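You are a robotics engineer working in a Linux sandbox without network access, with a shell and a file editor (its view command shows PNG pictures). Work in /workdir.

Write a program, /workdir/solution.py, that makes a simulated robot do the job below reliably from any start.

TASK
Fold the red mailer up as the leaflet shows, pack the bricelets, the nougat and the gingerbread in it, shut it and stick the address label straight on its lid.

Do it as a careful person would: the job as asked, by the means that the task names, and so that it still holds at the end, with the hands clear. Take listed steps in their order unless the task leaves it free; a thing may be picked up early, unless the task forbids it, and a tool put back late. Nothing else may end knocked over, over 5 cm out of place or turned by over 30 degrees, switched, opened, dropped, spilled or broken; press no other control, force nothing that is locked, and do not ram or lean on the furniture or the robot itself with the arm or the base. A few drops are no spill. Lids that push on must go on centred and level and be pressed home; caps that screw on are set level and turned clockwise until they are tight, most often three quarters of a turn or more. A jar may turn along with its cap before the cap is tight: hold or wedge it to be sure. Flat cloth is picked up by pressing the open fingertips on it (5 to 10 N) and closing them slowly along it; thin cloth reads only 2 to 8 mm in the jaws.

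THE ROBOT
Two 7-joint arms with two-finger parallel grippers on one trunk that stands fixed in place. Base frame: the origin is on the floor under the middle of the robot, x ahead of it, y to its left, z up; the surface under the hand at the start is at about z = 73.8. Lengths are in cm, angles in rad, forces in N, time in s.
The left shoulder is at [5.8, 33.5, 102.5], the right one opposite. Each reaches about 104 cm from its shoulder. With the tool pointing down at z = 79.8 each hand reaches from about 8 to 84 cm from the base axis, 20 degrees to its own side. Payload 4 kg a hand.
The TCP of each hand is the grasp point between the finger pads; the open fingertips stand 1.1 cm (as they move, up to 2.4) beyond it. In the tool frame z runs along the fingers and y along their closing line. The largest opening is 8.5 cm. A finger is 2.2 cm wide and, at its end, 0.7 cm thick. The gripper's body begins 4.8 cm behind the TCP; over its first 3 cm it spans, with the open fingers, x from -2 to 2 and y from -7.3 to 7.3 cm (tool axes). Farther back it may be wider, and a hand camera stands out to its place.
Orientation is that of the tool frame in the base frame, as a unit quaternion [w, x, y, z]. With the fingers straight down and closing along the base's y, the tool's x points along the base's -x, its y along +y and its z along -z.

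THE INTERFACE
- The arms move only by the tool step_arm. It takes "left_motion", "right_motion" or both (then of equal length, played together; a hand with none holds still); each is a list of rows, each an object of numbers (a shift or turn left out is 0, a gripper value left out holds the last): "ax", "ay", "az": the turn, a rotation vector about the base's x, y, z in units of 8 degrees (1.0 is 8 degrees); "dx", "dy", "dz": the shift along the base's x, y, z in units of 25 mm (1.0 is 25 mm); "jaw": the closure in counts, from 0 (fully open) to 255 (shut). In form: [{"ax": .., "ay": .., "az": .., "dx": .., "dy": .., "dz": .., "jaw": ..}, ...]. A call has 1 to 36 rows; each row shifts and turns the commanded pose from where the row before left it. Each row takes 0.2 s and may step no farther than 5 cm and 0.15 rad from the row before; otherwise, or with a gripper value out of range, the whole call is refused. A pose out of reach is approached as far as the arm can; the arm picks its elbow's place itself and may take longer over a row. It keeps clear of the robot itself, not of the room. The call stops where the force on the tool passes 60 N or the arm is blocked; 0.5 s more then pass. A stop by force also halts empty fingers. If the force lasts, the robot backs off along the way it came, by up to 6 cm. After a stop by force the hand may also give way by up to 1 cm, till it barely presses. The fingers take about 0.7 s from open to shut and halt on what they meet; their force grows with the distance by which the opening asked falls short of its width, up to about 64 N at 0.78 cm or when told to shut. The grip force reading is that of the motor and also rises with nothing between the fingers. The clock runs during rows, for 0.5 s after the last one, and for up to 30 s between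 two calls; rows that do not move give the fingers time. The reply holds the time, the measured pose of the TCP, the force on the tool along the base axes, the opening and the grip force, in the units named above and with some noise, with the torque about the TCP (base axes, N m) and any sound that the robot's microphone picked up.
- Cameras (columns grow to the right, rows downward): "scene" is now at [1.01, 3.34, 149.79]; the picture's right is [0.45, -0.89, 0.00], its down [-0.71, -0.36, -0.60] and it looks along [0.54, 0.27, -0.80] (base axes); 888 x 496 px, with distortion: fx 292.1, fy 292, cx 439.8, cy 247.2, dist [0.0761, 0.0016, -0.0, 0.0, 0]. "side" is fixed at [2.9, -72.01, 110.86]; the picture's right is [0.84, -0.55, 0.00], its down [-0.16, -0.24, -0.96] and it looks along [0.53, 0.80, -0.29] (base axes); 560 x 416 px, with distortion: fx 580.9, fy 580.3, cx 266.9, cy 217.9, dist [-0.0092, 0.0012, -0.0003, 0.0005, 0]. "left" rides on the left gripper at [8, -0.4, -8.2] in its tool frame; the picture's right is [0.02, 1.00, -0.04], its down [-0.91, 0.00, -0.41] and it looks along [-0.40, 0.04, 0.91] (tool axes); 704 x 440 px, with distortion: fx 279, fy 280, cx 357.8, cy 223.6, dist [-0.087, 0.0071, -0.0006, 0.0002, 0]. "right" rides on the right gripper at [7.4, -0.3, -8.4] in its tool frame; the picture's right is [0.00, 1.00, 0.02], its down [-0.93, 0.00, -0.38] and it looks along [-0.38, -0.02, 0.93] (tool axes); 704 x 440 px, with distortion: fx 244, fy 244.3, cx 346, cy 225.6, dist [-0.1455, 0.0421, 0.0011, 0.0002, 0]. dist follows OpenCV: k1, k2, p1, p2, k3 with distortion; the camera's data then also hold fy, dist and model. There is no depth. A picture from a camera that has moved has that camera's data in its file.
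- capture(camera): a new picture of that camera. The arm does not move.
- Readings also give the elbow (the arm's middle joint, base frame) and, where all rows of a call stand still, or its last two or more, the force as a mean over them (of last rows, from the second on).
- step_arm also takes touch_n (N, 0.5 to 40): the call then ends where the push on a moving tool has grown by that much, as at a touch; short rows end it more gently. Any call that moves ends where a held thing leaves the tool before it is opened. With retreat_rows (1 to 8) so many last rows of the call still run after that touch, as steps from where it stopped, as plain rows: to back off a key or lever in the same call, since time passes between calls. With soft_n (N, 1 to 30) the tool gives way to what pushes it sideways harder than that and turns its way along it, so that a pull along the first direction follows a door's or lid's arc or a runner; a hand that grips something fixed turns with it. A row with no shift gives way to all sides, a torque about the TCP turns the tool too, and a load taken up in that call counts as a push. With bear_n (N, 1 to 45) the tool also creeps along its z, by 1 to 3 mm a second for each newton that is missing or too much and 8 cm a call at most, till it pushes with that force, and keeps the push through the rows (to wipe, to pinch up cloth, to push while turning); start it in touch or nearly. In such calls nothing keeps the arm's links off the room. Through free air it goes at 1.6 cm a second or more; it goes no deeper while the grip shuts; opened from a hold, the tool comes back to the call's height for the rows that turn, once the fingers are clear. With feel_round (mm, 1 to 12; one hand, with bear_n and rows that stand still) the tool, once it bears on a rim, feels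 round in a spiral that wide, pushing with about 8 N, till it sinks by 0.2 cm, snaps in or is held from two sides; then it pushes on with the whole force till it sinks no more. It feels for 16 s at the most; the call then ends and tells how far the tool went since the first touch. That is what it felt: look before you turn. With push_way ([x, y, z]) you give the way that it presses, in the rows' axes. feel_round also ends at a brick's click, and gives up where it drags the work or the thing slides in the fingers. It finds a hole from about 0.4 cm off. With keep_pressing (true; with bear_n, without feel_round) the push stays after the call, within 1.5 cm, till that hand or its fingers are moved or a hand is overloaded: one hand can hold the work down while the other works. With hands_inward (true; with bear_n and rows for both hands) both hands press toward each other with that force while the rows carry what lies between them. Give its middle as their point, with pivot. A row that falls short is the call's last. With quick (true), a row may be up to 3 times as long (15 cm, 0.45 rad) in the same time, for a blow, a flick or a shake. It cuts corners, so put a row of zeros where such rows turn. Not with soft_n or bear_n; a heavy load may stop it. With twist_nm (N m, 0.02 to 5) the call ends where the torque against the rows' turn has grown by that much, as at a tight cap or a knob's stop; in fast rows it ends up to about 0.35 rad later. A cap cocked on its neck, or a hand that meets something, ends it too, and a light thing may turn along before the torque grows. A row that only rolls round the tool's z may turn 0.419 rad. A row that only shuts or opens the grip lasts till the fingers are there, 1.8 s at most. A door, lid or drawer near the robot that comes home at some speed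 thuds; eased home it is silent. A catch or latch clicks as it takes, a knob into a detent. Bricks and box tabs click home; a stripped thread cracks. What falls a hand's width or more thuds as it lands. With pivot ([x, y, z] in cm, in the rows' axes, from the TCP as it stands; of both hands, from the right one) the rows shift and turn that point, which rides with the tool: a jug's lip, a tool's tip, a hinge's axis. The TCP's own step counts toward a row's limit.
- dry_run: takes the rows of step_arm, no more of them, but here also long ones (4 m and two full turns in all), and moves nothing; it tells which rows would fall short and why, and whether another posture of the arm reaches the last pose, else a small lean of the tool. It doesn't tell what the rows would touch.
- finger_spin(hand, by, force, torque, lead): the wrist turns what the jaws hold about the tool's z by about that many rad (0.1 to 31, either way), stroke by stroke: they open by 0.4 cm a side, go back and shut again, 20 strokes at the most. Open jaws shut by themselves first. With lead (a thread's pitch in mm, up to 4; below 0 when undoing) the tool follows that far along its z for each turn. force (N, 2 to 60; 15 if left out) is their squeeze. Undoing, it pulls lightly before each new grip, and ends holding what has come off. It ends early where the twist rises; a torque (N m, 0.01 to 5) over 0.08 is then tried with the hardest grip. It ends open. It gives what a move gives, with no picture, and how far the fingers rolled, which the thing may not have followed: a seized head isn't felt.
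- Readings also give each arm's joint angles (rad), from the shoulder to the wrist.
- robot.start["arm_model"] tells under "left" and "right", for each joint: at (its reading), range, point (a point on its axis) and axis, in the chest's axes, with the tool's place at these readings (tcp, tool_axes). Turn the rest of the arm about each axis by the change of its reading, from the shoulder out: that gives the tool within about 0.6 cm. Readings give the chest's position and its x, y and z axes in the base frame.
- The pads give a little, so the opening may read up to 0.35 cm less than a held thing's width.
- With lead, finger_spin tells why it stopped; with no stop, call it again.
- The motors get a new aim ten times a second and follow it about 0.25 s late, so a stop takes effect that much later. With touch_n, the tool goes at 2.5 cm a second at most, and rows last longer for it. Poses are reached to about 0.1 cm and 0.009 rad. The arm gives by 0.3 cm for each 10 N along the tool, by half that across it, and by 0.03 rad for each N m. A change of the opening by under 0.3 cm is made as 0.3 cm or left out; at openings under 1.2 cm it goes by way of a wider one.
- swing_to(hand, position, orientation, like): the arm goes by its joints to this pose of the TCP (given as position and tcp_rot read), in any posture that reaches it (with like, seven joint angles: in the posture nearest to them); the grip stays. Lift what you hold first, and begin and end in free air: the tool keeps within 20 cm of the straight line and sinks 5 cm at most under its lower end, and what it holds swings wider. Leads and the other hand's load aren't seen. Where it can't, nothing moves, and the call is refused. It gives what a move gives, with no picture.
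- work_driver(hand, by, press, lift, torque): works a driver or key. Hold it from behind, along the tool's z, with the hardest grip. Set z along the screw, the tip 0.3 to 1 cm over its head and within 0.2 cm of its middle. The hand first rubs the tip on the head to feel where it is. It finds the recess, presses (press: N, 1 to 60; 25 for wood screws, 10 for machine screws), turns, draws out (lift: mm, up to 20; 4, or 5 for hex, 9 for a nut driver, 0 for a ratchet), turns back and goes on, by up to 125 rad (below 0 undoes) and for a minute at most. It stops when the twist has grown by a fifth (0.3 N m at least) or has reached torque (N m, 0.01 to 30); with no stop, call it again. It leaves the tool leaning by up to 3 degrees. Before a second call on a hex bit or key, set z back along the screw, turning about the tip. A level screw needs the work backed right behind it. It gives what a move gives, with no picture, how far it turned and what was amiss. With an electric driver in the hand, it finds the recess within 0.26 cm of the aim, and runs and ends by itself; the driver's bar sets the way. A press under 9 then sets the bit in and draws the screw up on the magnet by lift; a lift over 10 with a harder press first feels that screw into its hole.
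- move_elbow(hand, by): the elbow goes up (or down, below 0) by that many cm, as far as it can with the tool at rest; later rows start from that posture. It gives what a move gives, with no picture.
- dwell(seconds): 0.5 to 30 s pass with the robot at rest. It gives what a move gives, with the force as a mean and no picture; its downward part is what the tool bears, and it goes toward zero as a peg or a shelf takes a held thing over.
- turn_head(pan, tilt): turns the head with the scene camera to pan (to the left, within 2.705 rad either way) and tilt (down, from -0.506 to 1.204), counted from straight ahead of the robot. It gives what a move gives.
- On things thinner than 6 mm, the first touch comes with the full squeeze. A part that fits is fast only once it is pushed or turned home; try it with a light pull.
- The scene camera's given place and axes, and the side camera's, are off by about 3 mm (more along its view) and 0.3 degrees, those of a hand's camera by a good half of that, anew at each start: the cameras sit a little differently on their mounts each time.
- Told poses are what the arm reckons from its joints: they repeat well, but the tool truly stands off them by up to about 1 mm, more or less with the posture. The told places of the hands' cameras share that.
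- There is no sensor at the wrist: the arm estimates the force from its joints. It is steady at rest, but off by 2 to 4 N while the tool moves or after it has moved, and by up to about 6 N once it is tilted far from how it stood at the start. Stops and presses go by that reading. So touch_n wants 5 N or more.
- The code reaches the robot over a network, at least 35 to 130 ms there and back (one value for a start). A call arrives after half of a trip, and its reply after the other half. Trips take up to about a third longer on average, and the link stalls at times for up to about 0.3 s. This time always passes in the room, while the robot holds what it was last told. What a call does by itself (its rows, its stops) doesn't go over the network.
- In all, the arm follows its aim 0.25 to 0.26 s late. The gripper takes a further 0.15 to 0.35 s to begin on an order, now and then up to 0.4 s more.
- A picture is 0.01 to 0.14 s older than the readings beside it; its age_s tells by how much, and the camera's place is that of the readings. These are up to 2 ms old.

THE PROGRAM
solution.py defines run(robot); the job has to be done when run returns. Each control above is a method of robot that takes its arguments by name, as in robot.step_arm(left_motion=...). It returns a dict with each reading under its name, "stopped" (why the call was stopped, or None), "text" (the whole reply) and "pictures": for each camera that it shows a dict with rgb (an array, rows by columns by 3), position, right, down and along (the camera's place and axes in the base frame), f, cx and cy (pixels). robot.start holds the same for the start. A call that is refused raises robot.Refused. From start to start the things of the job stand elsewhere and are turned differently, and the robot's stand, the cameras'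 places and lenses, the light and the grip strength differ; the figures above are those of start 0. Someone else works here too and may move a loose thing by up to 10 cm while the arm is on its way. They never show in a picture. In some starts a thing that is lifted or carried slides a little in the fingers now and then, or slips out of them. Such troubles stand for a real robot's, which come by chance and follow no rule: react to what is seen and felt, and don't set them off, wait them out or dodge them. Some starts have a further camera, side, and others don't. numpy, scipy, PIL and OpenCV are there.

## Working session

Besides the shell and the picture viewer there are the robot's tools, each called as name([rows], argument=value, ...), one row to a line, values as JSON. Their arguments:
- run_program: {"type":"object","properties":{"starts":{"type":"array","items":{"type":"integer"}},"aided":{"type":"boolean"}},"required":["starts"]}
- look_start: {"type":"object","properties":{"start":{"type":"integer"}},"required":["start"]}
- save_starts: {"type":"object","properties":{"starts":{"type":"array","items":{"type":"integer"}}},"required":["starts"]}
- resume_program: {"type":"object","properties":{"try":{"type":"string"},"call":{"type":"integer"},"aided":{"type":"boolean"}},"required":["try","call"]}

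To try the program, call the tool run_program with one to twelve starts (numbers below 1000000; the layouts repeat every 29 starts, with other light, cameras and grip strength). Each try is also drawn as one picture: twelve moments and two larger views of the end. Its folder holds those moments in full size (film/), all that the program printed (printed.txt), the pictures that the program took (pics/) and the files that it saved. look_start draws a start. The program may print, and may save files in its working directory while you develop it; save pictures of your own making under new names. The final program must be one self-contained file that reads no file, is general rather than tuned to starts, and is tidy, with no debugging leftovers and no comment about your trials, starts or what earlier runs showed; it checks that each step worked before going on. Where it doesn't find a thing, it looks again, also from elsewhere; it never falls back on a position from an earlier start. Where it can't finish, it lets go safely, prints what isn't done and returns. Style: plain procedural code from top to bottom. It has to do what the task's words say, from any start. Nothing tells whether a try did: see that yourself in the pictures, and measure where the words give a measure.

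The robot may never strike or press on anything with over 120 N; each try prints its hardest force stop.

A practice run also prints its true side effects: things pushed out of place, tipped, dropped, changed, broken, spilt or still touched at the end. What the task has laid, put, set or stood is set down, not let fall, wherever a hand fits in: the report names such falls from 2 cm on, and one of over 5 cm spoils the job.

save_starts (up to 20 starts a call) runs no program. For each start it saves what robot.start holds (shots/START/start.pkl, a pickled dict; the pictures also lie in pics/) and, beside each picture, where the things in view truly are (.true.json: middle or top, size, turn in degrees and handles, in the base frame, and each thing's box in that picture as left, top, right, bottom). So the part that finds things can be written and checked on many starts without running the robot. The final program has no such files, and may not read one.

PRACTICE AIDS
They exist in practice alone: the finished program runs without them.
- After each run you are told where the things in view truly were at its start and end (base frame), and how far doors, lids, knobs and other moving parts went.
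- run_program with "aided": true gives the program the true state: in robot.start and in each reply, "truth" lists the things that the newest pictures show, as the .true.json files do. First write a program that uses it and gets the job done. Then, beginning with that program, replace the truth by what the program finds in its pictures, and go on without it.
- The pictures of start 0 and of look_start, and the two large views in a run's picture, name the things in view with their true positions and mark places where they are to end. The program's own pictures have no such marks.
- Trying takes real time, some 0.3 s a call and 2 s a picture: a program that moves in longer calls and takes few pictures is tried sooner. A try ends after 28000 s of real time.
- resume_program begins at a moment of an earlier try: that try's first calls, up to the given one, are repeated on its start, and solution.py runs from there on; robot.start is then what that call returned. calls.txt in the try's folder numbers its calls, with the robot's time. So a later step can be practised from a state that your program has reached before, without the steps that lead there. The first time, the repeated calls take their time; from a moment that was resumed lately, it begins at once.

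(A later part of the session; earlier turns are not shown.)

run_program(starts=[16,93,96,46,71,72,73,76], aided=true)

```text
start 16: the program ran to its end; ended at 788 s after 410 calls; force stops 0; side effects: none; picture: runs/069_start16/film.png
truly, at the start (base frame, cm): red mailer middle [46.7, 7.6, 73.2], turned -76.0 degrees; bricelets middle [46.1, -25.6, 73.9], turned -32.0 degrees; red mailer inside top [47.1, 7.7, 73.3], turned -76.0 degrees; nougat middle [57.0, -32.5, 73.8], turned 102.0 degrees; gingerbread middle [67.1, -28.4, 73.9], turned 165.0 degrees; address label middle [47.2, 43.8, 80.6], turned -97.0 degrees; red mailer right inner wall middle [51.6, -12.4, 73.2], turned to 0.0 degrees (shut 90.0, open 0.0); red mailer right wall top middle [50.7, -8.7, 73.2], turned to 0.0 degrees (shut 90.0, open 0.0); red mailer left outer wall middle [43.6, 20.1, 73.2], turned to -0.0 degrees (shut 90.0, open 0.0); red mailer left front ear middle [34.9, 16.7, 73.2], turned to -0.0 degrees (shut 90.0, open 0.0); red mailer front wall middle [37.5, 5.3, 73.2], turned to 0.0 degrees (shut 90.0, open 0.0); red mailer left wall top middle [42.7, 23.9, 73.2], turned to 0.0 degrees (shut 90.0, open 0.0); red mailer right outer wall middle [49.8, -5.0, 73.2], turned to -0.0 degrees (shut 90.0, open 0.0); red mailer left back ear middle [52.9, 21.1, 73.2], turned to 0.0 degrees (shut 90.0, open 0.0); red mailer back wall middle [55.9, 9.8, 73.2], turned to -0.0 degrees (shut 90.0, open 0.0); red mailer right front ear middle [40.4, -6.0, 73.2], turned to -0.0 degrees (shut 90.0, open 0.0)
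truly, at the end (base frame, cm): red mailer middle [53.9, 6.0, 73.2], turned -92.0 degrees; bricelets middle [54.5, 6.1, 74.1], turned 88.0 degrees; red mailer inside top [54.3, 6.0, 73.3], turned -92.0 degrees; nougat middle [53.8, 6.1, 75.7], turned -93.0 degrees; gingerbread middle [53.5, 6.2, 77.4], turned -92.0 degrees; address label middle [54.4, 4.3, 80.3], turned -83.0 degrees; red mailer left wall top middle [54.3, 15.2, 80.4], turned to 89.1 degrees (shut 90.0, open 0.0); red mailer left front ear middle [51.0, 15.3, 76.6], turned to 89.5 degrees (shut 90.0, open 0.0); red mailer left lid wing middle [54.3, 14.2, 77.4], turned to 96.4 degrees (shut 90.0, open 0.0); red mailer left outer wall middle [54.3, 15.4, 76.8], turned to 89.7 degrees (shut 90.0, open 0.0); red mailer left inner wall middle [54.3, 14.9, 76.8], turned to 91.0 degrees (shut 90.0, open 0.0); red mailer lid middle [53.9, 6.0, 80.2], turned to 91.5 degrees (shut 90.0, open 0.0); red mailer left back ear middle [57.5, 15.0, 76.6], turned to 89.5 degrees (shut 90.0, open 0.0); red mailer front wall middle [48.0, 6.3, 76.7], turned to 89.4 degrees (shut 90.0, open 0.0); red mailer tuck flap middle [48.2, 6.3, 76.6], turned to 88.1 degrees (shut 90.0, open 0.0); red mailer back wall middle [59.7, 5.8, 76.8], turned to 90.6 degrees (shut 90.0, open 0.0)
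truly, parts that move: red mailer right inner wall turns from 90 (shut) to 0 (open) degrees: 0 at the start, 0 to 102.2 on the way, 90.8 at the end; red mailer right wall top turns from 90 (shut) to 0 (open) degrees: 0 at the start, 0 to 102.3 on the way, 88.6 at the end; red mailer left outer wall turns from 90 (shut) to 0 (open) degrees: -0 at the start, -0.5 to 90.3 on the way, 89.7 at the end; red mailer left front ear turns from 90 (shut) to 0 (open) degrees: -0 at the start, -0 to 162.3 on the way, 89.5 at the end; red mailer front wall turns from 90 (shut) to 0 (open) degrees: 0 at the start, -37.5 to 127.4 on the way, 89.4 at the end; red mailer left wall top turns from 90 (shut) to 0 (open) degrees: 0 at the start, -0.2 to 103.9 on the way, 89.1 at the end; red mailer right outer wall turns from 90 (shut) to 0 (open) degrees: -0 at the start, -3.9 to 90 on the way, 89.6 at the end; red mailer left back ear turns from 90 (shut) to 0 (open) degrees: 0 at the start, -43.5 to 160.6 on the way, 89.5 at the end
Stopped: the label does not lie straight on the lid. Not done: stick the label on.

start 93: the program ran to its end; ended at 721 s after 386 calls; force stops 0; side effects: none; picture: runs/069_start93/film.png
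truly, at the start (base frame, cm): red mailer middle [58.0, 1.2, 75.0], turned -93.0 degrees; bricelets middle [49.7, -32.3, 75.7], turned -101.0 degrees; red mailer inside top [58.4, 1.1, 75.1], turned -93.0 degrees; nougat middle [58.0, -36.7, 75.7], turned -109.0 degrees; gingerbread middle [73.8, -37.2, 75.7], turned 1.0 degrees; address label middle [67.7, 35.7, 82.4], turned -60.0 degrees; red mailer front wall middle [48.6, 1.6, 75.0], turned to 0.0 degrees (shut 90.0, open 0.0); red mailer left front ear middle [49.3, 13.3, 75.0], turned to -0.0 degrees (shut 90.0, open 0.0); red mailer right inner wall middle [57.1, -19.4, 75.0], turned to 0.0 degrees (shut 90.0, open 0.0); red mailer left outer wall middle [58.6, 14.1, 75.0], turned to -0.0 degrees (shut 90.0, open 0.0); red mailer right wall top middle [57.3, -15.6, 75.0], turned to 0.0 degrees (shut 90.0, open 0.0); red mailer left wall top middle [58.8, 17.9, 75.0], turned to 0.0 degrees (shut 90.0, open 0.0); red mailer right front ear middle [48.2, -10.1, 75.0], turned to -0.0 degrees (shut 90.0, open 0.0); red mailer left inner wall middle [58.9, 21.7, 75.0], turned to 0.0 degrees (shut 90.0, open 0.0); red mailer right outer wall middle [57.5, -11.8, 75.0], turned to -0.0 degrees (shut 90.0, open 0.0); red mailer left back ear middle [67.8, 12.4, 75.0], turned to 0.0 degrees (shut 90.0, open 0.0)
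truly, at the end (base frame, cm): red mailer middle [54.6, -0.2, 75.0], turned -89.0 degrees; bricelets middle [55.3, 0.0, 75.9], turned -88.0 degrees; red mailer inside top [55.0, -0.1, 75.1], turned -89.0 degrees; nougat middle [54.6, -0.1, 77.6], turned -89.0 degrees; gingerbread middle [54.4, -0.1, 79.2], turned 91.0 degrees; address label middle [54.9, -2.2, 82.1], turned -88.0 degrees; red mailer left wall top middle [54.4, 9.0, 82.2], turned to 88.2 degrees (shut 90.0, open 0.0); red mailer left front ear middle [51.2, 8.9, 78.5], turned to 89.5 degrees (shut 90.0, open 0.0); red mailer left lid wing middle [54.5, 8.0, 79.3], turned to 97.1 degrees (shut 90.0, open 0.0); red mailer left outer wall middle [54.4, 9.2, 78.6], turned to 89.6 degrees (shut 90.0, open 0.0); red mailer left inner wall middle [54.4, 8.7, 78.7], turned to 91.2 degrees (shut 90.0, open 0.0); red mailer lid middle [54.6, -0.2, 82.0], turned to 91.5 degrees (shut 90.0, open 0.0); red mailer left back ear middle [57.6, 9.0, 78.4], turned to 89.5 degrees (shut 90.0, open 0.0); red mailer front wall middle [48.7, -0.3, 78.6], turned to 89.4 degrees (shut 90.0, open 0.0); red mailer tuck flap middle [48.9, -0.3, 78.5], turned to 88.1 degrees (shut 90.0, open 0.0); red mailer back wall middle [60.4, 0.0, 78.6], turned to 90.6 degrees (shut 90.0, open 0.0)
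truly, parts that move: red mailer front wall turns from 90 (shut) to 0 (open) degrees: 0 at the start, -35.5 to 125 on the way, 89.4 at the end; red mailer left front ear turns from 90 (shut) to 0 (open) degrees: -0 at the start, -0 to 161.5 on the way, 89.5 at the end; red mailer right inner wall turns from 90 (shut) to 0 (open) degrees: 0 at the start, 0 to 102.4 on the way, 91.5 at the end; red mailer left outer wall turns from 90 (shut) to 0 (open) degrees: -0 at the start, -0.3 to 90.3 on the way, 89.6 at the end; red mailer right wall top turns from 90 (shut) to 0 (open) degrees: 0 at the start, 0 to 102 on the way, 88.7 at the end; red mailer left wall top turns from 90 (shut) to 0 (open) degrees: 0 at the start, -0.2 to 104 on the way, 88.2 at the end; red mailer right front ear turns from 90 (shut) to 0 (open) degrees: -0 at the start, -0 to 163 on the way, 89.5 at the end; red mailer left inner wall turns from 90 (shut) to 0 (open) degrees: 0 at the start, 0 to 104.7 on the way, 91.2 at the end
The mailer is folded, packed, shut and labelled.

start 96: the program ran to its end; ended at 822 s after 427 calls; force stops 0; side effects: none; picture: runs/069_start96/film.png
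truly, at the start (base frame, cm): red mailer middle [58.4, -3.9, 73.9], turned -64.0 degrees; bricelets middle [48.2, -39.5, 74.6], turned 94.0 degrees; red mailer inside top [58.8, -3.7, 74.0], turned -64.0 degrees; nougat middle [59.2, -41.1, 74.6], turned -104.0 degrees; gingerbread middle [67.5, -34.9, 74.6], turned -66.0 degrees; address label middle [57.2, 30.4, 81.3], turned -95.0 degrees; red mailer left front ear middle [44.9, 2.6, 73.9], turned to -0.0 degrees (shut 90.0, open 0.0); red mailer left wall top middle [51.1, 11.2, 73.9], turned to 0.0 degrees (shut 90.0, open 0.0); red mailer left inner wall middle [49.5, 14.6, 73.9], turned to 0.0 degrees (shut 90.0, open 0.0); red mailer left outer wall middle [52.8, 7.8, 73.9], turned to -0.0 degrees (shut 90.0, open 0.0); red mailer front wall middle [49.9, -8.0, 73.9], turned to 0.0 degrees (shut 90.0, open 0.0); red mailer right front ear middle [55.1, -18.5, 73.9], turned to -0.0 degrees (shut 90.0, open 0.0); red mailer left back ear middle [61.7, 10.7, 73.9], turned to 0.0 degrees (shut 90.0, open 0.0); red mailer right wall top middle [65.7, -19.0, 73.9], turned to 0.0 degrees (shut 90.0, open 0.0); red mailer right inner wall middle [67.3, -22.4, 73.9], turned to 0.0 degrees (shut 90.0, open 0.0); red mailer right outer wall middle [64.0, -15.6, 73.9], turned to -0.0 degrees (shut 90.0, open 0.0)
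truly, at the end (base frame, cm): red mailer middle [52.9, -5.0, 73.9], turned -89.0 degrees; bricelets middle [53.8, -4.9, 74.8], turned -90.0 degrees; red mailer inside top [53.3, -5.0, 74.0], turned -89.0 degrees; nougat middle [53.0, -5.0, 76.5], turned -89.0 degrees; gingerbread middle [52.7, -4.9, 78.2], turned 91.0 degrees; address label middle [53.6, -7.2, 81.0], turned -88.0 degrees; red mailer left wall top middle [52.7, 4.1, 81.1], turned to 88.6 degrees (shut 90.0, open 0.0); red mailer left lid wing middle [52.8, 3.2, 78.2], turned to 96.9 degrees (shut 90.0, open 0.0); red mailer left front ear middle [49.5, 4.0, 77.3], turned to 89.5 degrees (shut 90.0, open 0.0); red mailer left outer wall middle [52.7, 4.3, 77.5], turned to 89.7 degrees (shut 90.0, open 0.0); red mailer left inner wall middle [52.7, 3.9, 77.5], turned to 91.3 degrees (shut 90.0, open 0.0); red mailer lid middle [52.9, -5.0, 80.9], turned to 91.4 degrees (shut 90.0, open 0.0); red mailer left back ear middle [55.9, 4.1, 77.3], turned to 89.5 degrees (shut 90.0, open 0.0); red mailer front wall middle [47.0, -5.1, 77.4], turned to 89.4 degrees (shut 90.0, open 0.0); red mailer tuck flap middle [47.2, -5.1, 77.4], turned to 88.2 degrees (shut 90.0, open 0.0); red mailer back wall middle [58.7, -4.9, 77.5], turned to 90.6 degrees (shut 90.0, open 0.0)
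truly, parts that move: red mailer left front ear turns from 90 (shut) to 0 (open) degrees: -0 at the start, -0 to 163 on the way, 89.5 at the end; red mailer left wall top turns from 90 (shut) to 0 (open) degrees: 0 at the start, 0 to 103.8 on the way, 88.6 at the end; red mailer left inner wall turns from 90 (shut) to 0 (open) degrees: 0 at the start, 0 to 102.9 on the way, 91.3 at the end; red mailer left outer wall turns from 90 (shut) to 0 (open) degrees: -0 at the start, -3.9 to 90.4 on the way, 89.7 at the end; red mailer front wall turns from 90 (shut) to 0 (open) degrees: 0 at the start, -39.5 to 125.8 on the way, 89.4 at the end; red mailer right front ear turns from 90 (shut) to 0 (open) degrees: -0 at the start, -0 to 160.9 on the way, 89.5 at the end; red mailer left back ear turns from 90 (shut) to 0 (open) degrees: 0 at the start, -28.4 to 165.6 on the way, 89.5 at the end; red mailer right wall top turns from 90 (shut) to 0 (open) degrees: 0 at the start, -0.2 to 104 on the way, 88.5 at the end
The mailer is folded, packed, shut and labelled.

start 46: the program ran to its end; ended at 728 s after 389 calls; force stops 0; side effects: none; picture: runs/069_start46/film.png
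truly, at the start (base frame, cm): red mailer middle [40.7, 2.6, 75.0], turned -105.0 degrees; bricelets middle [39.1, -36.7, 75.7], turned -114.0 degrees; red mailer inside top [41.1, 2.5, 75.1], turned -105.0 degrees; nougat middle [48.1, -38.5, 75.7], turned -103.0 degrees; gingerbread middle [58.3, -36.9, 75.6], turned -155.0 degrees; address label middle [51.2, 36.4, 82.4], turned -98.0 degrees; red mailer left back ear middle [52.6, 11.5, 75.0], turned to 0.0 degrees (shut 90.0, open 0.0); red mailer back wall middle [49.8, 0.2, 75.0], turned to -0.0 degrees (shut 90.0, open 0.0); red mailer left lid wing middle [61.8, 8.7, 75.0], turned to 0.0 degrees (shut 90.0, open 0.0); red mailer lid middle [58.8, -2.2, 75.0], turned to 0.0 degrees (shut 90.0, open 0.0); red mailer left outer wall middle [43.9, 15.1, 75.0], turned to -0.0 degrees (shut 90.0, open 0.0); red mailer left wall top middle [44.9, 18.8, 75.0], turned to 0.0 degrees (shut 90.0, open 0.0); red mailer tuck flap middle [67.6, -4.5, 75.0], turned to -0.0 degrees (shut 90.0, open 0.0); red mailer left inner wall middle [45.9, 22.5, 75.0], turned to 0.0 degrees (shut 90.0, open 0.0); red mailer right back ear middle [46.7, -11.1, 75.0], turned to 0.0 degrees (shut 90.0, open 0.0); red mailer right lid wing middle [56.1, -13.1, 75.0], turned to 0.0 degrees (shut 90.0, open 0.0)
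truly, at the end (base frame, cm): red mailer middle [52.4, -0.5, 75.0], turned -87.0 degrees; bricelets middle [53.0, -0.6, 75.9], turned -88.0 degrees; red mailer inside top [52.8, -0.4, 75.1], turned -87.0 degrees; nougat middle [52.4, -0.5, 77.6], turned -87.0 degrees; gingerbread middle [52.0, -0.7, 79.1], turned -87.0 degrees; address label middle [52.7, -2.5, 82.1], turned -86.0 degrees; red mailer left wall top middle [52.0, 8.7, 82.2], turned to 88.1 degrees (shut 90.0, open 0.0); red mailer left front ear middle [48.7, 8.5, 78.5], turned to 89.5 degrees (shut 90.0, open 0.0); red mailer left lid wing middle [52.1, 7.7, 79.3], turned to 97.4 degrees (shut 90.0, open 0.0); red mailer left outer wall middle [52.0, 8.9, 78.6], turned to 89.6 degrees (shut 90.0, open 0.0); red mailer left inner wall middle [52.0, 8.4, 78.7], turned to 91.3 degrees (shut 90.0, open 0.0); red mailer lid middle [52.4, -0.5, 82.0], turned to 91.5 degrees (shut 90.0, open 0.0); red mailer left back ear middle [55.2, 8.8, 78.4], turned to 89.5 degrees (shut 90.0, open 0.0); red mailer front wall middle [46.5, -0.7, 78.6], turned to 89.4 degrees (shut 90.0, open 0.0); red mailer tuck flap middle [46.7, -0.7, 78.5], turned to 88.1 degrees (shut 90.0, open 0.0); red mailer back wall middle [58.2, -0.2, 78.6], turned to 90.6 degrees (shut 90.0, open 0.0)
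truly, parts that move: red mailer left back ear turns from 90 (shut) to 0 (open) degrees: 0 at the start, -18.7 to 166.2 on the way, 89.5 at the end; red mailer back wall turns from 90 (shut) to 0 (open) degrees: -0 at the start, -0 to 149.5 on the way, 90.6 at the end; red mailer left lid wing turns from 90 (shut) to 0 (open) degrees: 0 at the start, 0 to 169.1 on the way, 97.4 at the end; red mailer lid turns from 90 (shut) to 0 (open) degrees: 0 at the start, -14.2 to 91.5 on the way, 91.5 at the end; red mailer left outer wall turns from 90 (shut) to 0 (open) degrees: -0 at the start, -4.9 to 90.4 on the way, 89.6 at the end; red mailer left wall top turns from 90 (shut) to 0 (open) degrees: 0 at the start, 0 to 103.5 on the way, 88.1 at the end; red mailer tuck flap turns from 90 (shut) to 0 (open) degrees: -0 at the start, -0 to 112.1 on the way, 88.1 at the end; red mailer left inner wall turns from 90 (shut) to 0 (open) degrees: 0 at the start, 0 to 102.5 on the way, 91.3 at the end
The mailer is folded, packed, shut and labelled.

start 71: the program ran to its end; ended at 730 s after 384 calls; force stops 0; side effects: none; picture: runs/069_start71/film.png
truly, at the start (base frame, cm): red mailer middle [53.5, -1.5, 73.4], turned -100.0 degrees; bricelets middle [46.3, -40.3, 74.1], turned -103.0 degrees; red mailer inside top [53.9, -1.6, 73.5], turned -100.0 degrees; nougat middle [58.0, -40.5, 74.1], turned -82.0 degrees; gingerbread middle [67.9, -38.0, 74.1], turned -99.0 degrees; address label middle [64.1, 33.5, 80.8], turned -68.0 degrees; red mailer right inner wall middle [49.8, -21.7, 73.4], turned to 0.0 degrees (shut 90.0, open 0.0); red mailer right wall top middle [50.5, -18.0, 73.4], turned to 0.0 degrees (shut 90.0, open 0.0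); red mailer left front ear middle [46.5, 11.7, 73.4], turned to -0.0 degrees (shut 90.0, open 0.0); red mailer right outer wall middle [51.2, -14.2, 73.4], turned to -0.0 degrees (shut 90.0, open 0.0); red mailer right back ear middle [60.6, -14.7, 73.4], turned to 0.0 degrees (shut 90.0, open 0.0); red mailer front wall middle [44.2, 0.2, 73.4], turned to 0.0 degrees (shut 90.0, open 0.0); red mailer left outer wall middle [55.8, 11.2, 73.4], turned to -0.0 degrees (shut 90.0, open 0.0); red mailer left wall top middle [56.5, 15.0, 73.4], turned to 0.0 degrees (shut 90.0, open 0.0); red mailer left inner wall middle [57.2, 18.7, 73.4], turned to 0.0 degrees (shut 90.0, open 0.0); red mailer right front ear middle [42.3, -11.4, 73.4], turned to -0.0 degrees (shut 90.0, open 0.0)
truly, at the end (base frame, cm): red mailer middle [54.1, -2.7, 73.4], turned -90.0 degrees; bricelets middle [54.8, -2.7, 74.3], turned -90.0 degrees; red mailer inside top [54.5, -2.7, 73.5], turned -90.0 degrees; nougat middle [54.1, -2.7, 76.0], turned 90.0 degrees; gingerbread middle [53.9, -2.7, 77.7], turned -90.0 degrees; address label middle [54.6, -4.8, 80.5], turned -90.0 degrees; red mailer left wall top middle [54.1, 6.4, 80.6], turned to 88.2 degrees (shut 90.0, open 0.0); red mailer left front ear middle [50.8, 6.4, 76.8], turned to 89.5 degrees (shut 90.0, open 0.0); red mailer left lid wing middle [54.1, 5.5, 77.6], turned to 97.0 degrees (shut 90.0, open 0.0); red mailer left outer wall middle [54.1, 6.7, 77.0], turned to 89.6 degrees (shut 90.0, open 0.0); red mailer left inner wall middle [54.1, 6.1, 77.0], turned to 91.2 degrees (shut 90.0, open 0.0); red mailer lid middle [54.1, -2.7, 80.4], turned to 91.5 degrees (shut 90.0, open 0.0); red mailer left back ear middle [57.3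, 6.4, 76.8], turned to 89.5 degrees (shut 90.0, open 0.0); red mailer front wall middle [48.2, -2.7, 76.9], turned to 89.4 degrees (shut 90.0, open 0.0); red mailer tuck flap middle [48.4, -2.7, 76.9], turned to 88.1 degrees (shut 90.0, open 0.0); red mailer back wall middle [59.9, -2.7, 77.0], turned to 90.6 degrees (shut 90.0, open 0.0)
truly, parts that move: red mailer right inner wall turns from 90 (shut) to 0 (open) degrees: 0 at the start, 0 to 103.6 on the way, 91.3 at the end; red mailer right wall top turns from 90 (shut) to 0 (open) degrees: 0 at the start, -0.2 to 104 on the way, 88.8 at the end; red mailer left front ear turns from 90 (shut) to 0 (open) degrees: -0 at the start, -0 to 160.2 on the way, 89.5 at the end; red mailer right outer wall turns from 90 (shut) to 0 (open) degrees: -0 at the start, -0.5 to 90.3 on the way, 89.7 at the end; red mailer right back ear turns from 90 (shut) to 0 (open) degrees: 0 at the start, -41.7 to 160.1 on the way, 89.5 at the end; red mailer front wall turns from 90 (shut) to 0 (open) degrees: 0 at the start, -36.2 to 126.8 on the way, 89.4 at the end; red mailer left outer wall turns from 90 (shut) to 0 (open) degrees: -0 at the start, -4.2 to 90.3 on the way, 89.6 at the end; red mailer left wall top turns from 90 (shut) to 0 (open) degrees: 0 at the start, -0.2 to 103 on the way, 88.2 at the end
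The mailer is folded, packed, shut and labelled.

start 72: the program ran to its end; ended at 802 s after 426 calls; force stops 0; side effects: none; picture: runs/069_start72/film.png
truly, at the start (base frame, cm): red mailer middle [48.5, -14.8, 74.7], turned -71.0 degrees; bricelets middle [39.5, -47.5, 75.4], turned -137.0 degrees; red mailer inside top [48.9, -14.7, 74.8], turned -71.0 degrees; nougat middle [51.4, -49.0, 75.4], turned -92.0 degrees; gingerbread middle [59.1, -43.1, 75.4], turned -108.0 degrees; address label middle [53.8, 22.5, 82.1], turned -80.0 degrees; red mailer left front ear middle [35.9, -6.7, 74.7], turned to -0.0 degrees (shut 90.0, open 0.0); red mailer left outer wall middle [44.3, -2.5, 74.7], turned to -0.0 degrees (shut 90.0, open 0.0); red mailer left wall top middle [43.1, 1.1, 74.7], turned to 0.0 degrees (shut 90.0, open 0.0); red mailer left inner wall middle [41.9, 4.7, 74.7], turned to 0.0 degrees (shut 90.0, open 0.0); red mailer right inner wall middle [55.1, -34.3, 74.7], turned to 0.0 degrees (shut 90.0, open 0.0); red mailer front wall middle [39.6, -17.8, 74.7], turned to 0.0 degrees (shut 90.0, open 0.0); red mailer right wall top middle [53.9, -30.7, 74.7], turned to 0.0 degrees (shut 90.0, open 0.0); red mailer left back ear middle [53.5, -0.7, 74.7], turned to 0.0 degrees (shut 90.0, open 0.0); red mailer right front ear middle [43.4, -28.9, 74.7], turned to -0.0 degrees (shut 90.0, open 0.0); red mailer right outer wall middle [52.6, -27.0, 74.7], turned to -0.0 degrees (shut 90.0, open 0.0)
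truly, at the end (base frame, cm): red mailer middle [51.3, -14.3, 74.7], turned -88.0 degrees; bricelets middle [51.8, -14.2, 75.6], turned -88.0 degrees; red mailer inside top [51.7, -14.3, 74.8], turned -88.0 degrees; nougat middle [51.3, -14.2, 77.3], turned -88.0 degrees; gingerbread middle [51.0, -14.2, 78.9], turned -88.0 degrees; address label middle [51.9, -16.5, 81.8], turned -88.0 degrees; red mailer left wall top middle [51.0, -5.2, 81.9], turned to 88.4 degrees (shut 90.0, open 0.0); red mailer left lid wing middle [51.0, -6.2, 79.0], turned to 97.3 degrees (shut 90.0, open 0.0); red mailer left front ear middle [47.7, -5.3, 78.1], turned to 89.5 degrees (shut 90.0, open 0.0); red mailer left outer wall middle [50.9, -5.0, 78.3], turned to 89.6 degrees (shut 90.0, open 0.0); red mailer left inner wall middle [51.0, -5.5, 78.3], turned to 91.0 degrees (shut 90.0, open 0.0); red mailer left back ear middle [54.1, -5.1, 78.1], turned to 89.5 degrees (shut 90.0, open 0.0); red mailer lid middle [51.3, -14.3, 81.7], turned to 91.4 degrees (shut 90.0, open 0.0); red mailer front wall middle [45.4, -14.5, 78.2], turned to 89.4 degrees (shut 90.0, open 0.0); red mailer tuck flap middle [45.6, -14.5, 78.2], turned to 88.3 degrees (shut 90.0, open 0.0); red mailer back wall middle [57.1, -14.1, 78.3], turned to 90.7 degrees (shut 90.0, open 0.0)
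truly, parts that move: red mailer left front ear turns from 90 (shut) to 0 (open) degrees: -0 at the start, -0 to 160.9 on the way, 89.5 at the end; red mailer left outer wall turns from 90 (shut) to 0 (open) degrees: -0 at the start, -3.9 to 90.4 on the way, 89.6 at the end; red mailer left wall top turns from 90 (shut) to 0 (open) degrees: 0 at the start, -0.1 to 103.5 on the way, 88.4 at the end; red mailer left inner wall turns from 90 (shut) to 0 (open) degrees: 0 at the start, -0.1 to 105.9 on the way, 91 at the end; red mailer right inner wall turns from 90 (shut) to 0 (open) degrees: 0 at the start, 0 to 105.9 on the way, 91.7 at the end; red mailer front wall turns from 90 (shut) to 0 (open) degrees: 0 at the start, -36.5 to 130.2 on the way, 89.4 at the end; red mailer right wall top turns from 90 (shut) to 0 (open) degrees: 0 at the start, -0.1 to 104 on the way, 88.5 at the end; red mailer left back ear turns from 90 (shut) to 0 (open) degrees: 0 at the start, -43 to 165.1 on the way, 89.5 at the end
The mailer is folded, packed, shut and labelled.

start 73: the program ran to its end; ended at 755 s after 397 calls; force stops 0; side effects: none; picture: runs/069_start73/film.png
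truly, at the start (base frame, cm): red mailer middle [49.5, -10.8, 73.6], turned -118.0 degrees; bricelets middle [40.4, -52.2, 74.3], turned 169.0 degrees; red mailer inside top [49.9, -10.9, 73.7], turned -118.0 degrees; nougat middle [49.9, -43.7, 74.3], turned -85.0 degrees; gingerbread middle [59.1, -52.5, 74.3], turned 116.0 degrees; address label middle [52.9, 27.4, 81.0], turned -116.0 degrees; red mailer front wall middle [41.2, -6.3, 73.6], turned to 0.0 degrees (shut 90.0, open 0.0); red mailer left front ear middle [46.8, 3.9, 73.6], turned to -0.0 degrees (shut 90.0, open 0.0); red mailer right front ear middle [35.9, -16.8, 73.6], turned to -0.0 degrees (shut 90.0, open 0.0); red mailer left outer wall middle [55.6, 0.7, 73.6], turned to -0.0 degrees (shut 90.0, open 0.0); red mailer left wall top middle [57.4, 4.1, 73.6], turned to 0.0 degrees (shut 90.0, open 0.0); red mailer right outer wall middle [43.5, -22.2, 73.6], turned to -0.0 degrees (shut 90.0, open 0.0); red mailer left inner wall middle [59.2, 7.4, 73.6], turned to 0.0 degrees (shut 90.0, open 0.0); red mailer back wall middle [57.9, -15.2, 73.6], turned to -0.0 degrees (shut 90.0, open 0.0); red mailer right wall top middle [41.7, -25.6, 73.6], turned to 0.0 degrees (shut 90.0, open 0.0); red mailer left back ear middle [63.2, -4.8, 73.6], turned to 0.0 degrees (shut 90.0, open 0.0)
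truly, at the end (base frame, cm): red mailer middle [51.9, -11.7, 73.6], turned -90.0 degrees; bricelets middle [52.4, -11.5, 74.5], turned -90.0 degrees; red mailer inside top [52.3, -11.7, 73.7], turned -90.0 degrees; nougat middle [51.7, -11.7, 76.2], turned 89.0 degrees; gingerbread middle [51.5, -11.7, 77.9], turned -90.0 degrees; address label middle [52.4, -13.7, 80.7], turned -89.0 degrees; red mailer left wall top middle [51.9, -2.6, 80.8], turned to 88.3 degrees (shut 90.0, open 0.0); red mailer left front ear middle [48.6, -2.6, 77.1], turned to 89.5 degrees (shut 90.0, open 0.0); red mailer left lid wing middle [52.0, -3.5, 77.9], turned to 97.3 degrees (shut 90.0, open 0.0); red mailer left outer wall middle [51.9, -2.3, 77.2], turned to 89.6 degrees (shut 90.0, open 0.0); red mailer left inner wall middle [51.9, -2.9, 77.3], turned to 91.1 degrees (shut 90.0, open 0.0); red mailer left back ear middle [55.1, -2.6, 77.0], turned to 89.5 degrees (shut 90.0, open 0.0); red mailer lid middle [51.9, -11.7, 80.6], turned to 91.4 degrees (shut 90.0, open 0.0); red mailer front wall middle [46.0, -11.7, 77.2], turned to 89.4 degrees (shut 90.0, open 0.0); red mailer tuck flap middle [46.2, -11.7, 77.1], turned to 88.2 degrees (shut 90.0, open 0.0); red mailer back wall middle [57.7, -11.7, 77.2], turned to 90.6 degrees (shut 90.0, open 0.0)
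truly, parts that move: red mailer front wall turns from 90 (shut) to 0 (open) degrees: 0 at the start, -37.1 to 129 on the way, 89.4 at the end; red mailer left front ear turns from 90 (shut) to 0 (open) degrees: -0 at the start, -0 to 163.2 on the way, 89.5 at the end; red mailer right front ear turns from 90 (shut) to 0 (open) degrees: -0 at the start, -0 to 161.3 on the way, 89.5 at the end; red mailer left outer wall turns from 90 (shut) to 0 (open) degrees: -0 at the start, -3.2 to 90.2 on the way, 89.6 at the end; red mailer left wall top turns from 90 (shut) to 0 (open) degrees: 0 at the start, 0 to 101.6 on the way, 88.3 at the end; red mailer right outer wall turns from 90 (shut) to 0 (open) degrees: -0 at the start, -0.7 to 90.3 on the way, 89.7 at the end; red mailer left inner wall turns from 90 (shut) to 0 (open) degrees: 0 at the start, 0 to 108.3 on the way, 91.1 at the end; red mailer back wall turns from 90 (shut) to 0 (open) degrees: -0 at the start, -0.1 to 156.1 on the way, 90.6 at the end
The mailer is folded, packed, shut and labelled.

start 76: the program ran to its end; ended at 778 s after 414 calls; force stops 0; side effects: none; picture: runs/069_start76/film.png
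truly, at the start (base frame, cm): red mailer middle [39.2, 6.4, 74.6], turned -72.0 degrees; bricelets middle [33.9, -32.7, 75.4], turned -110.0 degrees; red mailer inside top [39.6, 6.6, 74.7], turned -72.0 degrees; nougat middle [46.4, -36.7, 75.4], turned -69.0 degrees; gingerbread middle [57.5, -27.5, 75.4], turned 111.0 degrees; address label middle [44.7, 40.0, 82.1], turned -108.0 degrees; red mailer lid middle [57.0, 12.3, 74.6], turned to 0.0 degrees (shut 90.0, open 0.0); red mailer back wall middle [48.2, 9.4, 74.6], turned to -0.0 degrees (shut 90.0, open 0.0); red mailer left lid wing middle [53.6, 23.0, 74.6], turned to 0.0 degrees (shut 90.0, open 0.0); red mailer left back ear middle [44.4, 20.5, 74.6], turned to 0.0 degrees (shut 90.0, open 0.0); red mailer tuck flap middle [65.6, 15.1, 74.6], turned to -0.0 degrees (shut 90.0, open 0.0); red mailer right lid wing middle [60.6, 1.6, 74.6], turned to 0.0 degrees (shut 90.0, open 0.0); red mailer right back ear middle [51.7, -1.8, 74.6], turned to 0.0 degrees (shut 90.0, open 0.0); red mailer left outer wall middle [35.2, 18.7, 74.6], turned to -0.0 degrees (shut 90.0, open 0.0); red mailer right outer wall middle [43.2, -5.9, 74.6], turned to -0.0 degrees (shut 90.0, open 0.0); red mailer left wall top middle [34.0, 22.4, 74.6], turned to 0.0 degrees (shut 90.0, open 0.0)
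truly, at the end (base frame, cm): red mailer middle [53.3, 1.8, 74.6], turned -90.0 degrees; bricelets middle [54.1, 1.8, 75.6], turned -90.0 degrees; red mailer inside top [53.7, 1.8, 74.7], turned -90.0 degrees; nougat middle [53.3, 1.7, 77.3], turned 90.0 degrees; gingerbread middle [53.2, 1.7, 78.9], turned -92.0 degrees; address label middle [53.7, -0.2, 81.8], turned -89.0 degrees; red mailer left wall top middle [53.3, 10.9, 81.9], turned to 89.3 degrees (shut 90.0, open 0.0); red mailer left front ear middle [50.1, 10.9, 78.1], turned to 89.5 degrees (shut 90.0, open 0.0); red mailer left lid wing middle [53.4, 9.9, 78.9], turned to 96.6 degrees (shut 90.0, open 0.0); red mailer left outer wall middle [53.3, 11.1, 78.3], turned to 89.7 degrees (shut 90.0, open 0.0); red mailer left inner wall middle [53.3, 10.6, 78.3], turned to 90.9 degrees (shut 90.0, open 0.0); red mailer left back ear middle [56.5, 10.9, 78.1], turned to 89.5 degrees (shut 90.0, open 0.0); red mailer lid middle [53.4, 1.8, 81.6], turned to 91.4 degrees (shut 90.0, open 0.0); red mailer front wall middle [47.4, 1.7, 78.2], turned to 89.4 degrees (shut 90.0, open 0.0); red mailer tuck flap middle [47.7, 1.7, 78.1], turned to 88.2 degrees (shut 90.0, open 0.0); red mailer back wall middle [59.1, 1.8, 78.3], turned to 90.6 degrees (shut 90.0, open 0.0)
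truly, parts that move: red mailer lid turns from 90 (shut) to 0 (open) degrees: 0 at the start, -13.9 to 91.5 on the way, 91.4 at the end; red mailer back wall turns from 90 (shut) to 0 (open) degrees: -0 at the start, -0 to 156.1 on the way, 90.6 at the end; red mailer left lid wing turns from 90 (shut) to 0 (open) degrees: 0 at the start, 0 to 170.7 on the way, 96.6 at the end; red mailer left back ear turns from 90 (shut) to 0 (open) degrees: 0 at the start, -42.3 to 160.7 on the way, 89.5 at the end; red mailer tuck flap turns from 90 (shut) to 0 (open) degrees: -0 at the start, -0 to 112.9 on the way, 88.2 at the end; red mailer right lid wing turns from 90 (shut) to 0 (open) degrees: 0 at the start, 0 to 170.3 on the way, 98.4 at the end; red mailer right back ear turns from 90 (shut) to 0 (open) degrees: 0 at the start, -42.4 to 165.6 on the way, 89.5 at the end; red mailer left outer wall turns from 90 (shut) to 0 (open) degrees: -0 at the start, -0.4 to 90.3 on the way, 89.7 at the end
The mailer is folded, packed, shut and labelled.
```

```bash
cd /workdir; ALL=1 dev/lg 069 16 13 '=label|=box|lower_label|lay_label|peel_label|!' | head -60; dev/lifts 069; ls runs/069_start16/pics | tail -12
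```

```text
=box x=54.07 y=5.86 yaw=-91.0 fit=1.00 | (-0.0 0.0 0.2) 0 fw=89 lbe=90 lfe=90 liw=91 llw=96 low=90 lwt=89 lid=91 rwt=89
=label x=46.31 y=43.79 yaw=-96.3 length=10.0 width=7.42 fit=1.00 | err (-0.0 -0.1 -0.1) 0.7 [10.0, 9.1, 0.0] t0
#344 peel_label:1489 L(-0.1 2.9 9.1) g8.52/0.2 F(0 0 0) | (37.9 7.8 -7.3) -1 lbe=90 lfe=90 liw=91 llw=96 low=90 lwt=89 rfe=90 row=90 rwt=89
=label x=46.43 y=43.94 yaw=-96.6 length=9.9 width=7.40 fit=1.00 | err (0.1 0.0 -0.1) 0.4 [10.0, 9.1, 0.0] t0
#346 peel_label:1493 L(-8.0 -6.0 12.0) g1.95/0.1 F(0 0 -1) | (37.9 7.8 -7.3) -1 lfe=90 low=90 lwt=89 rbe=90 rfe=90 riw=91 rlw=96 row=90 rwt=89
#347 peel_label:1497 L(-8.4 -5.0 8.0) g1.95/0.1 F(-3 0 1) | (36.9 12.0 -7.3) 6 lfe=90 low=90 lwt=89 rbe=90 rfe=90 riw=91 rlw=96 row=90 rwt=89
#348 peel_label:1498 L(-7.5 -4.8 -0.1) g1.95/0.0 F(-4 0 2) | (36.9 12.0 -7.3) 6 lfe=90 low=90 lwt=89 rbe=90 rfe=90 riw=91 rlw=96 row=90 rwt=89
#349 peel_label:1499 L(-2.8 -3.1 -0.0) g1.95/0.0 F(-4 -2 2) | (36.9 12.0 -7.3) 6 lbe=90 lfe=90 liw=91 llw=96 low=90 lwt=89 rfe=90 row=90 rwt=89
#350 peel_label:1501 L(-2.8 -3.1 -0.0) g1.23/0.0 F(-4 -2 2) | (36.9 12.0 -7.3) 6 lbe=90 lfe=90 liw=91 llw=96 low=90 lwt=89 rfe=90 row=90 rwt=89
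#351 peel_label:1502 L(-2.8 -3.1 -0.0) g0.33/0.1 F(-3 -2 1) | (36.9 12.0 -7.3) 6 lbe=90 lfe=90 liw=91 llw=96 low=90 lwt=89 rfe=90 row=90 rwt=89
#352 peel_label:1501 L(-2.8 -3.1 -0.0) g1.32/0.1 F(-3 -2 1) | (36.9 12.0 -7.3) 6 lbe=90 lfe=90 liw=91 llw=96 low=90 lwt=89 rfe=90 row=90 rwt=89
#353 peel_label:1502 L(-2.8 -3.1 -0.0) g0.27/0.1 F(-3 -2 1) | (36.9 12.0 -7.3) 6 lbe=90 lfe=90 liw=91 llw=96 low=90 lwt=89 rfe=90 row=90 rwt=89
#354 peel_label:1501 L(-2.8 -3.1 -0.0) g1.29/0.1 F(-4 -2 1) | (36.9 12.0 -7.3) 6 lbe=90 lfe=90 liw=91 llw=96 low=90 lwt=89 rfe=90 row=90 rwt=89
#355 peel_label:1502 L(-2.8 -3.1 0.0) g0.03/70.0 F(-3 -2 2) | (36.9 12.0 -7.3) 6 lbe=90 lfe=90 liw=91 llw=96 low=90 lwt=89 rfe=90 row=90 rwt=89
#356 peel_label:1506 L(-1.3 -1.0 8.9) g0.03/69.6 F(-1 -1 1) | (36.9 12.0 -7.3) 6 lbe=90 lfe=90 liw=91 llw=96 low=90 lwt=89 rfe=90 row=90 rwt=89
!TEXT left hand out of reach, approached as far as the arm can: row 1  
=label x=52.79 y=4.00 yaw=-94.2 length=9.9 width=7.41 fit=0.63 | err (-0.2 0.0 0.2) 0.8 [10.0, 9.1, 0.0] t20
=label x=53.24 y=3.83 yaw=-90.9 length=9.9 width=7.35 fit=0.62 | err (-0.1 0.0 0.1) 1.1 [10.0, 9.1, 0.0] t20
STEP 14 lay_label () call 370 t 710.1  
#371 lower_label:1566 L(-0.9 -2.3 6.5) g0.03/69.4 F(-3 1 1) R(8.0 2.9 13.1) g8.52/0.1 F(-2 -1 -1) | (-2.1 0.7 -7.2) -3 fw=89 lfe=90 liw=91 llw=96 low=90 lwt=89 lid=9
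#372 lower_label:1567 L(-2.6 -2.9 1.8) g0.03/70.2 F(-2 0 2) | (-2.1 0.7 -7.2) -3 bw=91 fw=89 lbe=90 lfe=90 liw=91 llw=96 low=90 lwt=89 lid=91 tf=89
=label x=52.99 y=3.73 yaw=-98.9 length=10.0 width=7.40 fit=0.53 | err (-0.7 0.1 -0.1) -7.9 [10.0, 9.1, 0.0] t12
#375 lower_label:1570 L(-0.9 -2.4 6.5) g0.03/69.8 F(-3 0 0) | (-2.1 0.7 -7.2) -3 fw=89 lfe=90 liw=91 llw=96 low=90 lwt=89 lid=91 rlw=96 rwt=89 tf=89
#376 lower_label:1566 L(-0.9 -2.3 6.5) g0.03/69.7 F(-3 0 0) R(8.0 3.0 13.1) g8.52/0.0 F(-1 2 0) | (-1.8 0.7 -7.2) -11 fw=89 lfe=90 liw=91 llw=96 low=90 lwt=89 lid=91
#377 lower_label:1567 L(-2.6 -2.9 1.7) g0.03/70.0 F(-2 0 1) | (-1.8 0.7 -7.2) -11 bw=91 fw=89 lfe=90 liw=91 llw=96 low=90 lwt=89 lid=91 rwt=89 tf=89
=label x=53.19 y=3.85 yaw=-91.1 length=10.0 width=7.41 fit=0.54 | err (-0.7 0.0 -0.1) -8.1 [10.0, 9.1, 0.0] t12
#380 lay_label:1577 R(1.5 1.3 2.7) g3.57/0.1 F(-1 2 0) | (-1.8 0.7 -7.2) -11 bw=91 fw=89 lfe=90 llw=96 lwt=89 lid=91 riw=91 rlw=96 rwt=89 tf=89
#381 lay_label:1578 R(1.5 1.4 0.2) g3.57/1.2 F(1 1 10) | (-1.8 0.7 -7.2) -11 bw=91 fw=89 lwt=89 lid=91 rbe=90 riw=91 rlw=96 row=90 rwt=89 tf=88
#382 lay_label:1579 L(-2.6 -2.9 1.7) g0.03/70.0 F(-3 1 -2) R(1.5 1.4 0.3) g3.57/1.1 F(1 1 9) | (-1.8 0.7 -7.2) -11 bw=91 fw=89 lwt=89 lid=91 rbe=90 riw=91 rlw=96 row
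#383 lay_label:1580 L(-2.6 -3.0 2.3) g1.47/0.1 F(-2 -1 -1) | (-2.1 0.5 -7.2) -12 bw=91 fw=89 lwt=89 lid=92 rbe=90 riw=91 rlw=96 row=90 rwt=89 tf=88
#384 lay_label:1581 L(-6.4 -4.3 2.4) g1.47/0.1 F(-1 2 1) | (-2.1 0.5 -7.2) -12 bw=91 fw=89 lwt=89 lid=92 rbe=90 riw=91 rlw=96 row=90 rwt=89 tf=88
#385 lay_label:1582 L(-15.4 -3.3 7.4) g1.47/0.0 F(-1 0 1) | (-2.1 0.5 -7.2) -12 bw=91 fw=89 lid=92 rbe=90 rfe=90 riw=91 rlw=96 row=90 rwt=89 tf=88
#386 lay_label:1587 R(0.0 1.0 -0.1) g4.47/0.7 F(-1 0 6) | (-2.1 0.7 -7.2) -1 bw=91 fw=89 lid=92 rbe=90 rfe=90 riw=91 rlw=96 row=90 rwt=89 tf=88
#387 lay_label:1587 R(-2.0 1.0 -0.1) g4.47/0.4 F(1 1 6) | (-2.1 0.7 -7.2) -1 bw=91 fw=89 liw=91 llw=96 lwt=89 lid=92 riw=91 rlw=96 rwt=89 tf=88
#388 lay_label:1587 R(-4.0 0.9 -0.1) g4.47/0.6 F(0 1 6) | (-2.1 0.7 -7.2) -1 bw=91 fw=89 lbe=90 lfe=90 liw=91 llw=96 low=90 lwt=89 lid=92 tf=88
#389 lay_label:1587 R(2.0 0.9 -0.0) g4.47/0.6 F(1 -1 5) | (-2.1 0.7 -7.2) -1 bw=91 fw=89 lid=92 rbe=90 rfe=90 riw=91 rlw=96 row=90 rwt=89 tf=88
#390 lay_label:1587 R(4.1 1.0 -0.1) g4.47/0.7 F(2 0 6) | (-2.1 0.7 -7.2) -1 bw=91 fw=89 lid=92 rbe=90 rfe=90 riw=91 rlw=96 row=90 rwt=89 tf=88
#391 lay_label:1587 R(-0.1 1.0 -0.0) g7.29/1.2 F(0 -1 7) | (-2.1 0.7 -7.2) -1 bw=91 fw=89 lid=92 rbe=90 rfe=90 riw=91 rlw=96 row=90 rwt=89 tf=88
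#392 lay_label:1587 R(-2.0 1.0 -0.0) g7.29/2.2 F(0 0 5) | (-2.1 0.7 -7.2) -1 bw=91 fw=89 liw=91 llw=96 lwt=89 lid=92 riw=91 rlw=96 rwt=89 tf=88
#393 lay_label:1587 R(-4.0 1.0 -0.0) g7.29/2.0 F(-1 0 5) | (-2.1 0.7 -7.2) -1 bw=91 fw=89 lbe=90 lfe=90 liw=91 llw=96 low=90 lwt=89 lid=92 tf=88
#394 lay_label:1587 R(2.0 1.0 -0.0) g7.29/1.7 F(0 0 6) | (-2.1 0.7 -7.2) -1 bw=91 fw=89 lid=92 rbe=90 rfe=90 riw=91 rlw=96 row=90 rwt=89 tf=88
#395 lay_label:1587 R(4.0 1.0 0.0) g7.29/1.2 F(1 1 4) | (-2.1 0.7 -7.2) -1 bw=91 fw=89 lid=92 rbe=90 rfe=90 riw=91 rlw=96 row=90 rwt=89 tf=88
#396 lay_label:1587 R(-0.0 0.8 -0.1) g1.47/0.0 F(1 -1 6) | (-2.1 0.7 -7.2) -1 bw=91 fw=89 lid=92 rbe=90 rfe=90 riw=91 rlw=96 row=90 rwt=89 tf=88
#397 lay_label:1587 R(-2.0 0.9 -0.1) g1.47/0.0 F(1 1 6) | (-2.1 0.7 -7.2) -1 bw=91 fw=89 liw=91 llw=96 lwt=89 lid=92 riw=91 rlw=96 rwt=89 tf=88
#398 lay_label:1587 R(-4.1 0.8 -0.1) g1.47/0.1 F(-1 0 6) | (-2.1 0.7 -7.2) -1 bw=91 fw=89 lbe=90 lfe=90 liw=91 llw=96 low=90 lwt=89 lid=92 tf=88
#399 lay_label:1587 R(2.0 0.8 -0.1) g1.47/0.1 F(1 1 4) | (-2.1 0.7 -7.2) -1 bw=91 fw=89 lid=92 rbe=90 rfe=90 riw=91 rlw=96 row=90 rwt=89 tf=88
#400 lay_label:1587 R(4.0 0.8 -0.1) g1.47/0.1 F(-1 0 7) | (-2.1 0.7 -7.2) -1 bw=91 fw=89 lid=92 rbe=90 rfe=90 riw=91 rlw=96 row=90 rwt=89 tf=88
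#401 lay_label:1588 R(-2.0 3.9 15.0) g8.52/0.0 F(-1 1 -1) | (-2.1 0.7 -7.2) -1 fw=89 lbe=90 lfe=90 liw=91 llw=96 low=90 lwt=89 lid=92 rwt=89 tf=88
=box x=53.95 y=5.99 yaw=-92.4 fit=1.00 | (-0.0 -0.0 0.2) 0 fw=89 lbe=90 lfe=90 liw=91 llw=96 low=90 lwt=89 lid=92 rwt=89 tf=88
=label x=53.50 y=4.23 yaw=-83.2 length=9.9 width=7.41 fit=0.95 | err (-0.1 0.0 0.1) -0.2 [10.0, 9.1, 0.0] t2
#405 lay_label:1591 R(35.2 -2.2 30.6) g8.52/0.0 F(-3 1 -1) | (-0.0 -0.0 0.2) 0 bw=91 fw=89 lbe=90 lfe=90 liw=91 llw=96 low=90 lwt=89 lid=92 tf=88
#406 lay_label:1591 R(36.1 -2.4 30.9) g8.52/0.2 F(-1 2 0) | (-0.0 -0.0 0.2) 0 bw=91 fw=89 lbe=90 lfe=90 liw=91 llw=96 low=90 lwt=89 lid=92 tf=88
16 b5.2 5.01/4.7 5.01/4.8 5.01/4.3 | b5.2 5.04/3.5 5.04/4.4 5.01/3.4 5.01/3.6 | n3.8 3.60/4.9 3.60/5.3 3.60/4.6 3.60/4.5 | g5.6 5.43/6.1 5.43/5.7 5.43/5.9 5.43/5.9
46 b5.2 5.12/15.9 5.12/15.8 5.12/16.4 5.12/16.1 | n4.2 4.09/19.0 4.09/18.9 4.09/18.2 4.09/18.3 | g5.4 5.27/18.3 5.27/19.1 5.27/18.6 5.27/18.5
71 b5.2 5.17/5.2 5.17/5.5 5.17/5.4 5.17/5.6 | n4.0 4.00/4.9 4.00/4.8 4.00/5.7 4.00/5.3 | g5.8 5.75/4.2 5.75/3.8 5.75/3.9 5.75/3.8
72 b5.2 5.12/12.9 5.12/13.1 5.12/12.6 | g5.3 5.18/8.6 5.18/8.7 5.18/8.5 | b5.2 5.12/9.0 5.12/9.4 5.12/9.0 5.12/9.4 | n4.1 4.00/10.3 4.00/10.4 4.00/10.5 4.00/10.4 | g5.3 5.18/10.7 5.18/10.9 5.18/10.9 5.18/10.4
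73 b5.2 5.15/9.0 5.15/8.8 5.15/8.8 5.15/8.8 | n3.8 3.71/9.9 3.71/9.7 3.71/9.2 3.71/9.5 | g5.1 5.12/11.2 5.12/11.3 5.12/12.1 5.12/11.4
76 g5.3 5.32/10.0 5.32/10.2 5.28/9.8 | b5.2 5.16/12.9 5.16/14.2 5.16/13.4 5.16/13.4 | n3.8 3.76/12.5 3.76/12.4 3.76/11.5 3.76/11.5 | g5.3 5.28/20.7 5.28/20.1 5.28/20.3 5.28/20.3
93 b5.2 5.14/1.8 5.14/2.0 5.14/1.9 5.14/2.1 | n3.8 3.74/6.1 3.74/5.5 3.74/6.4 3.74/6.1 | g5.6 5.60/1.5 5.60/1.8 5.60/1.5 5.60/1.9
96 b5.2 5.16/6.3 5.16/7.1 5.16/6.2 | g5.1 5.04/6.8 5.04/7.3 5.04/6.8 | b5.2 5.16/7.7 5.16/7.6 5.16/7.2 5.16/7.1 | n4.2 4.12/9.8 4.12/9.7 4.12/8.6 4.12/8.8 | g5.1 5.04/7.0 5.04/7.0 5.04/7.4 5.04/7.2
407_right.json
407_right.png
411_scene.json
411_scene.png
412_right.json
412_right.png
436_scene.json
436_scene.png
437_scene.json
437_scene.png
438_right.json
438_right.png
```

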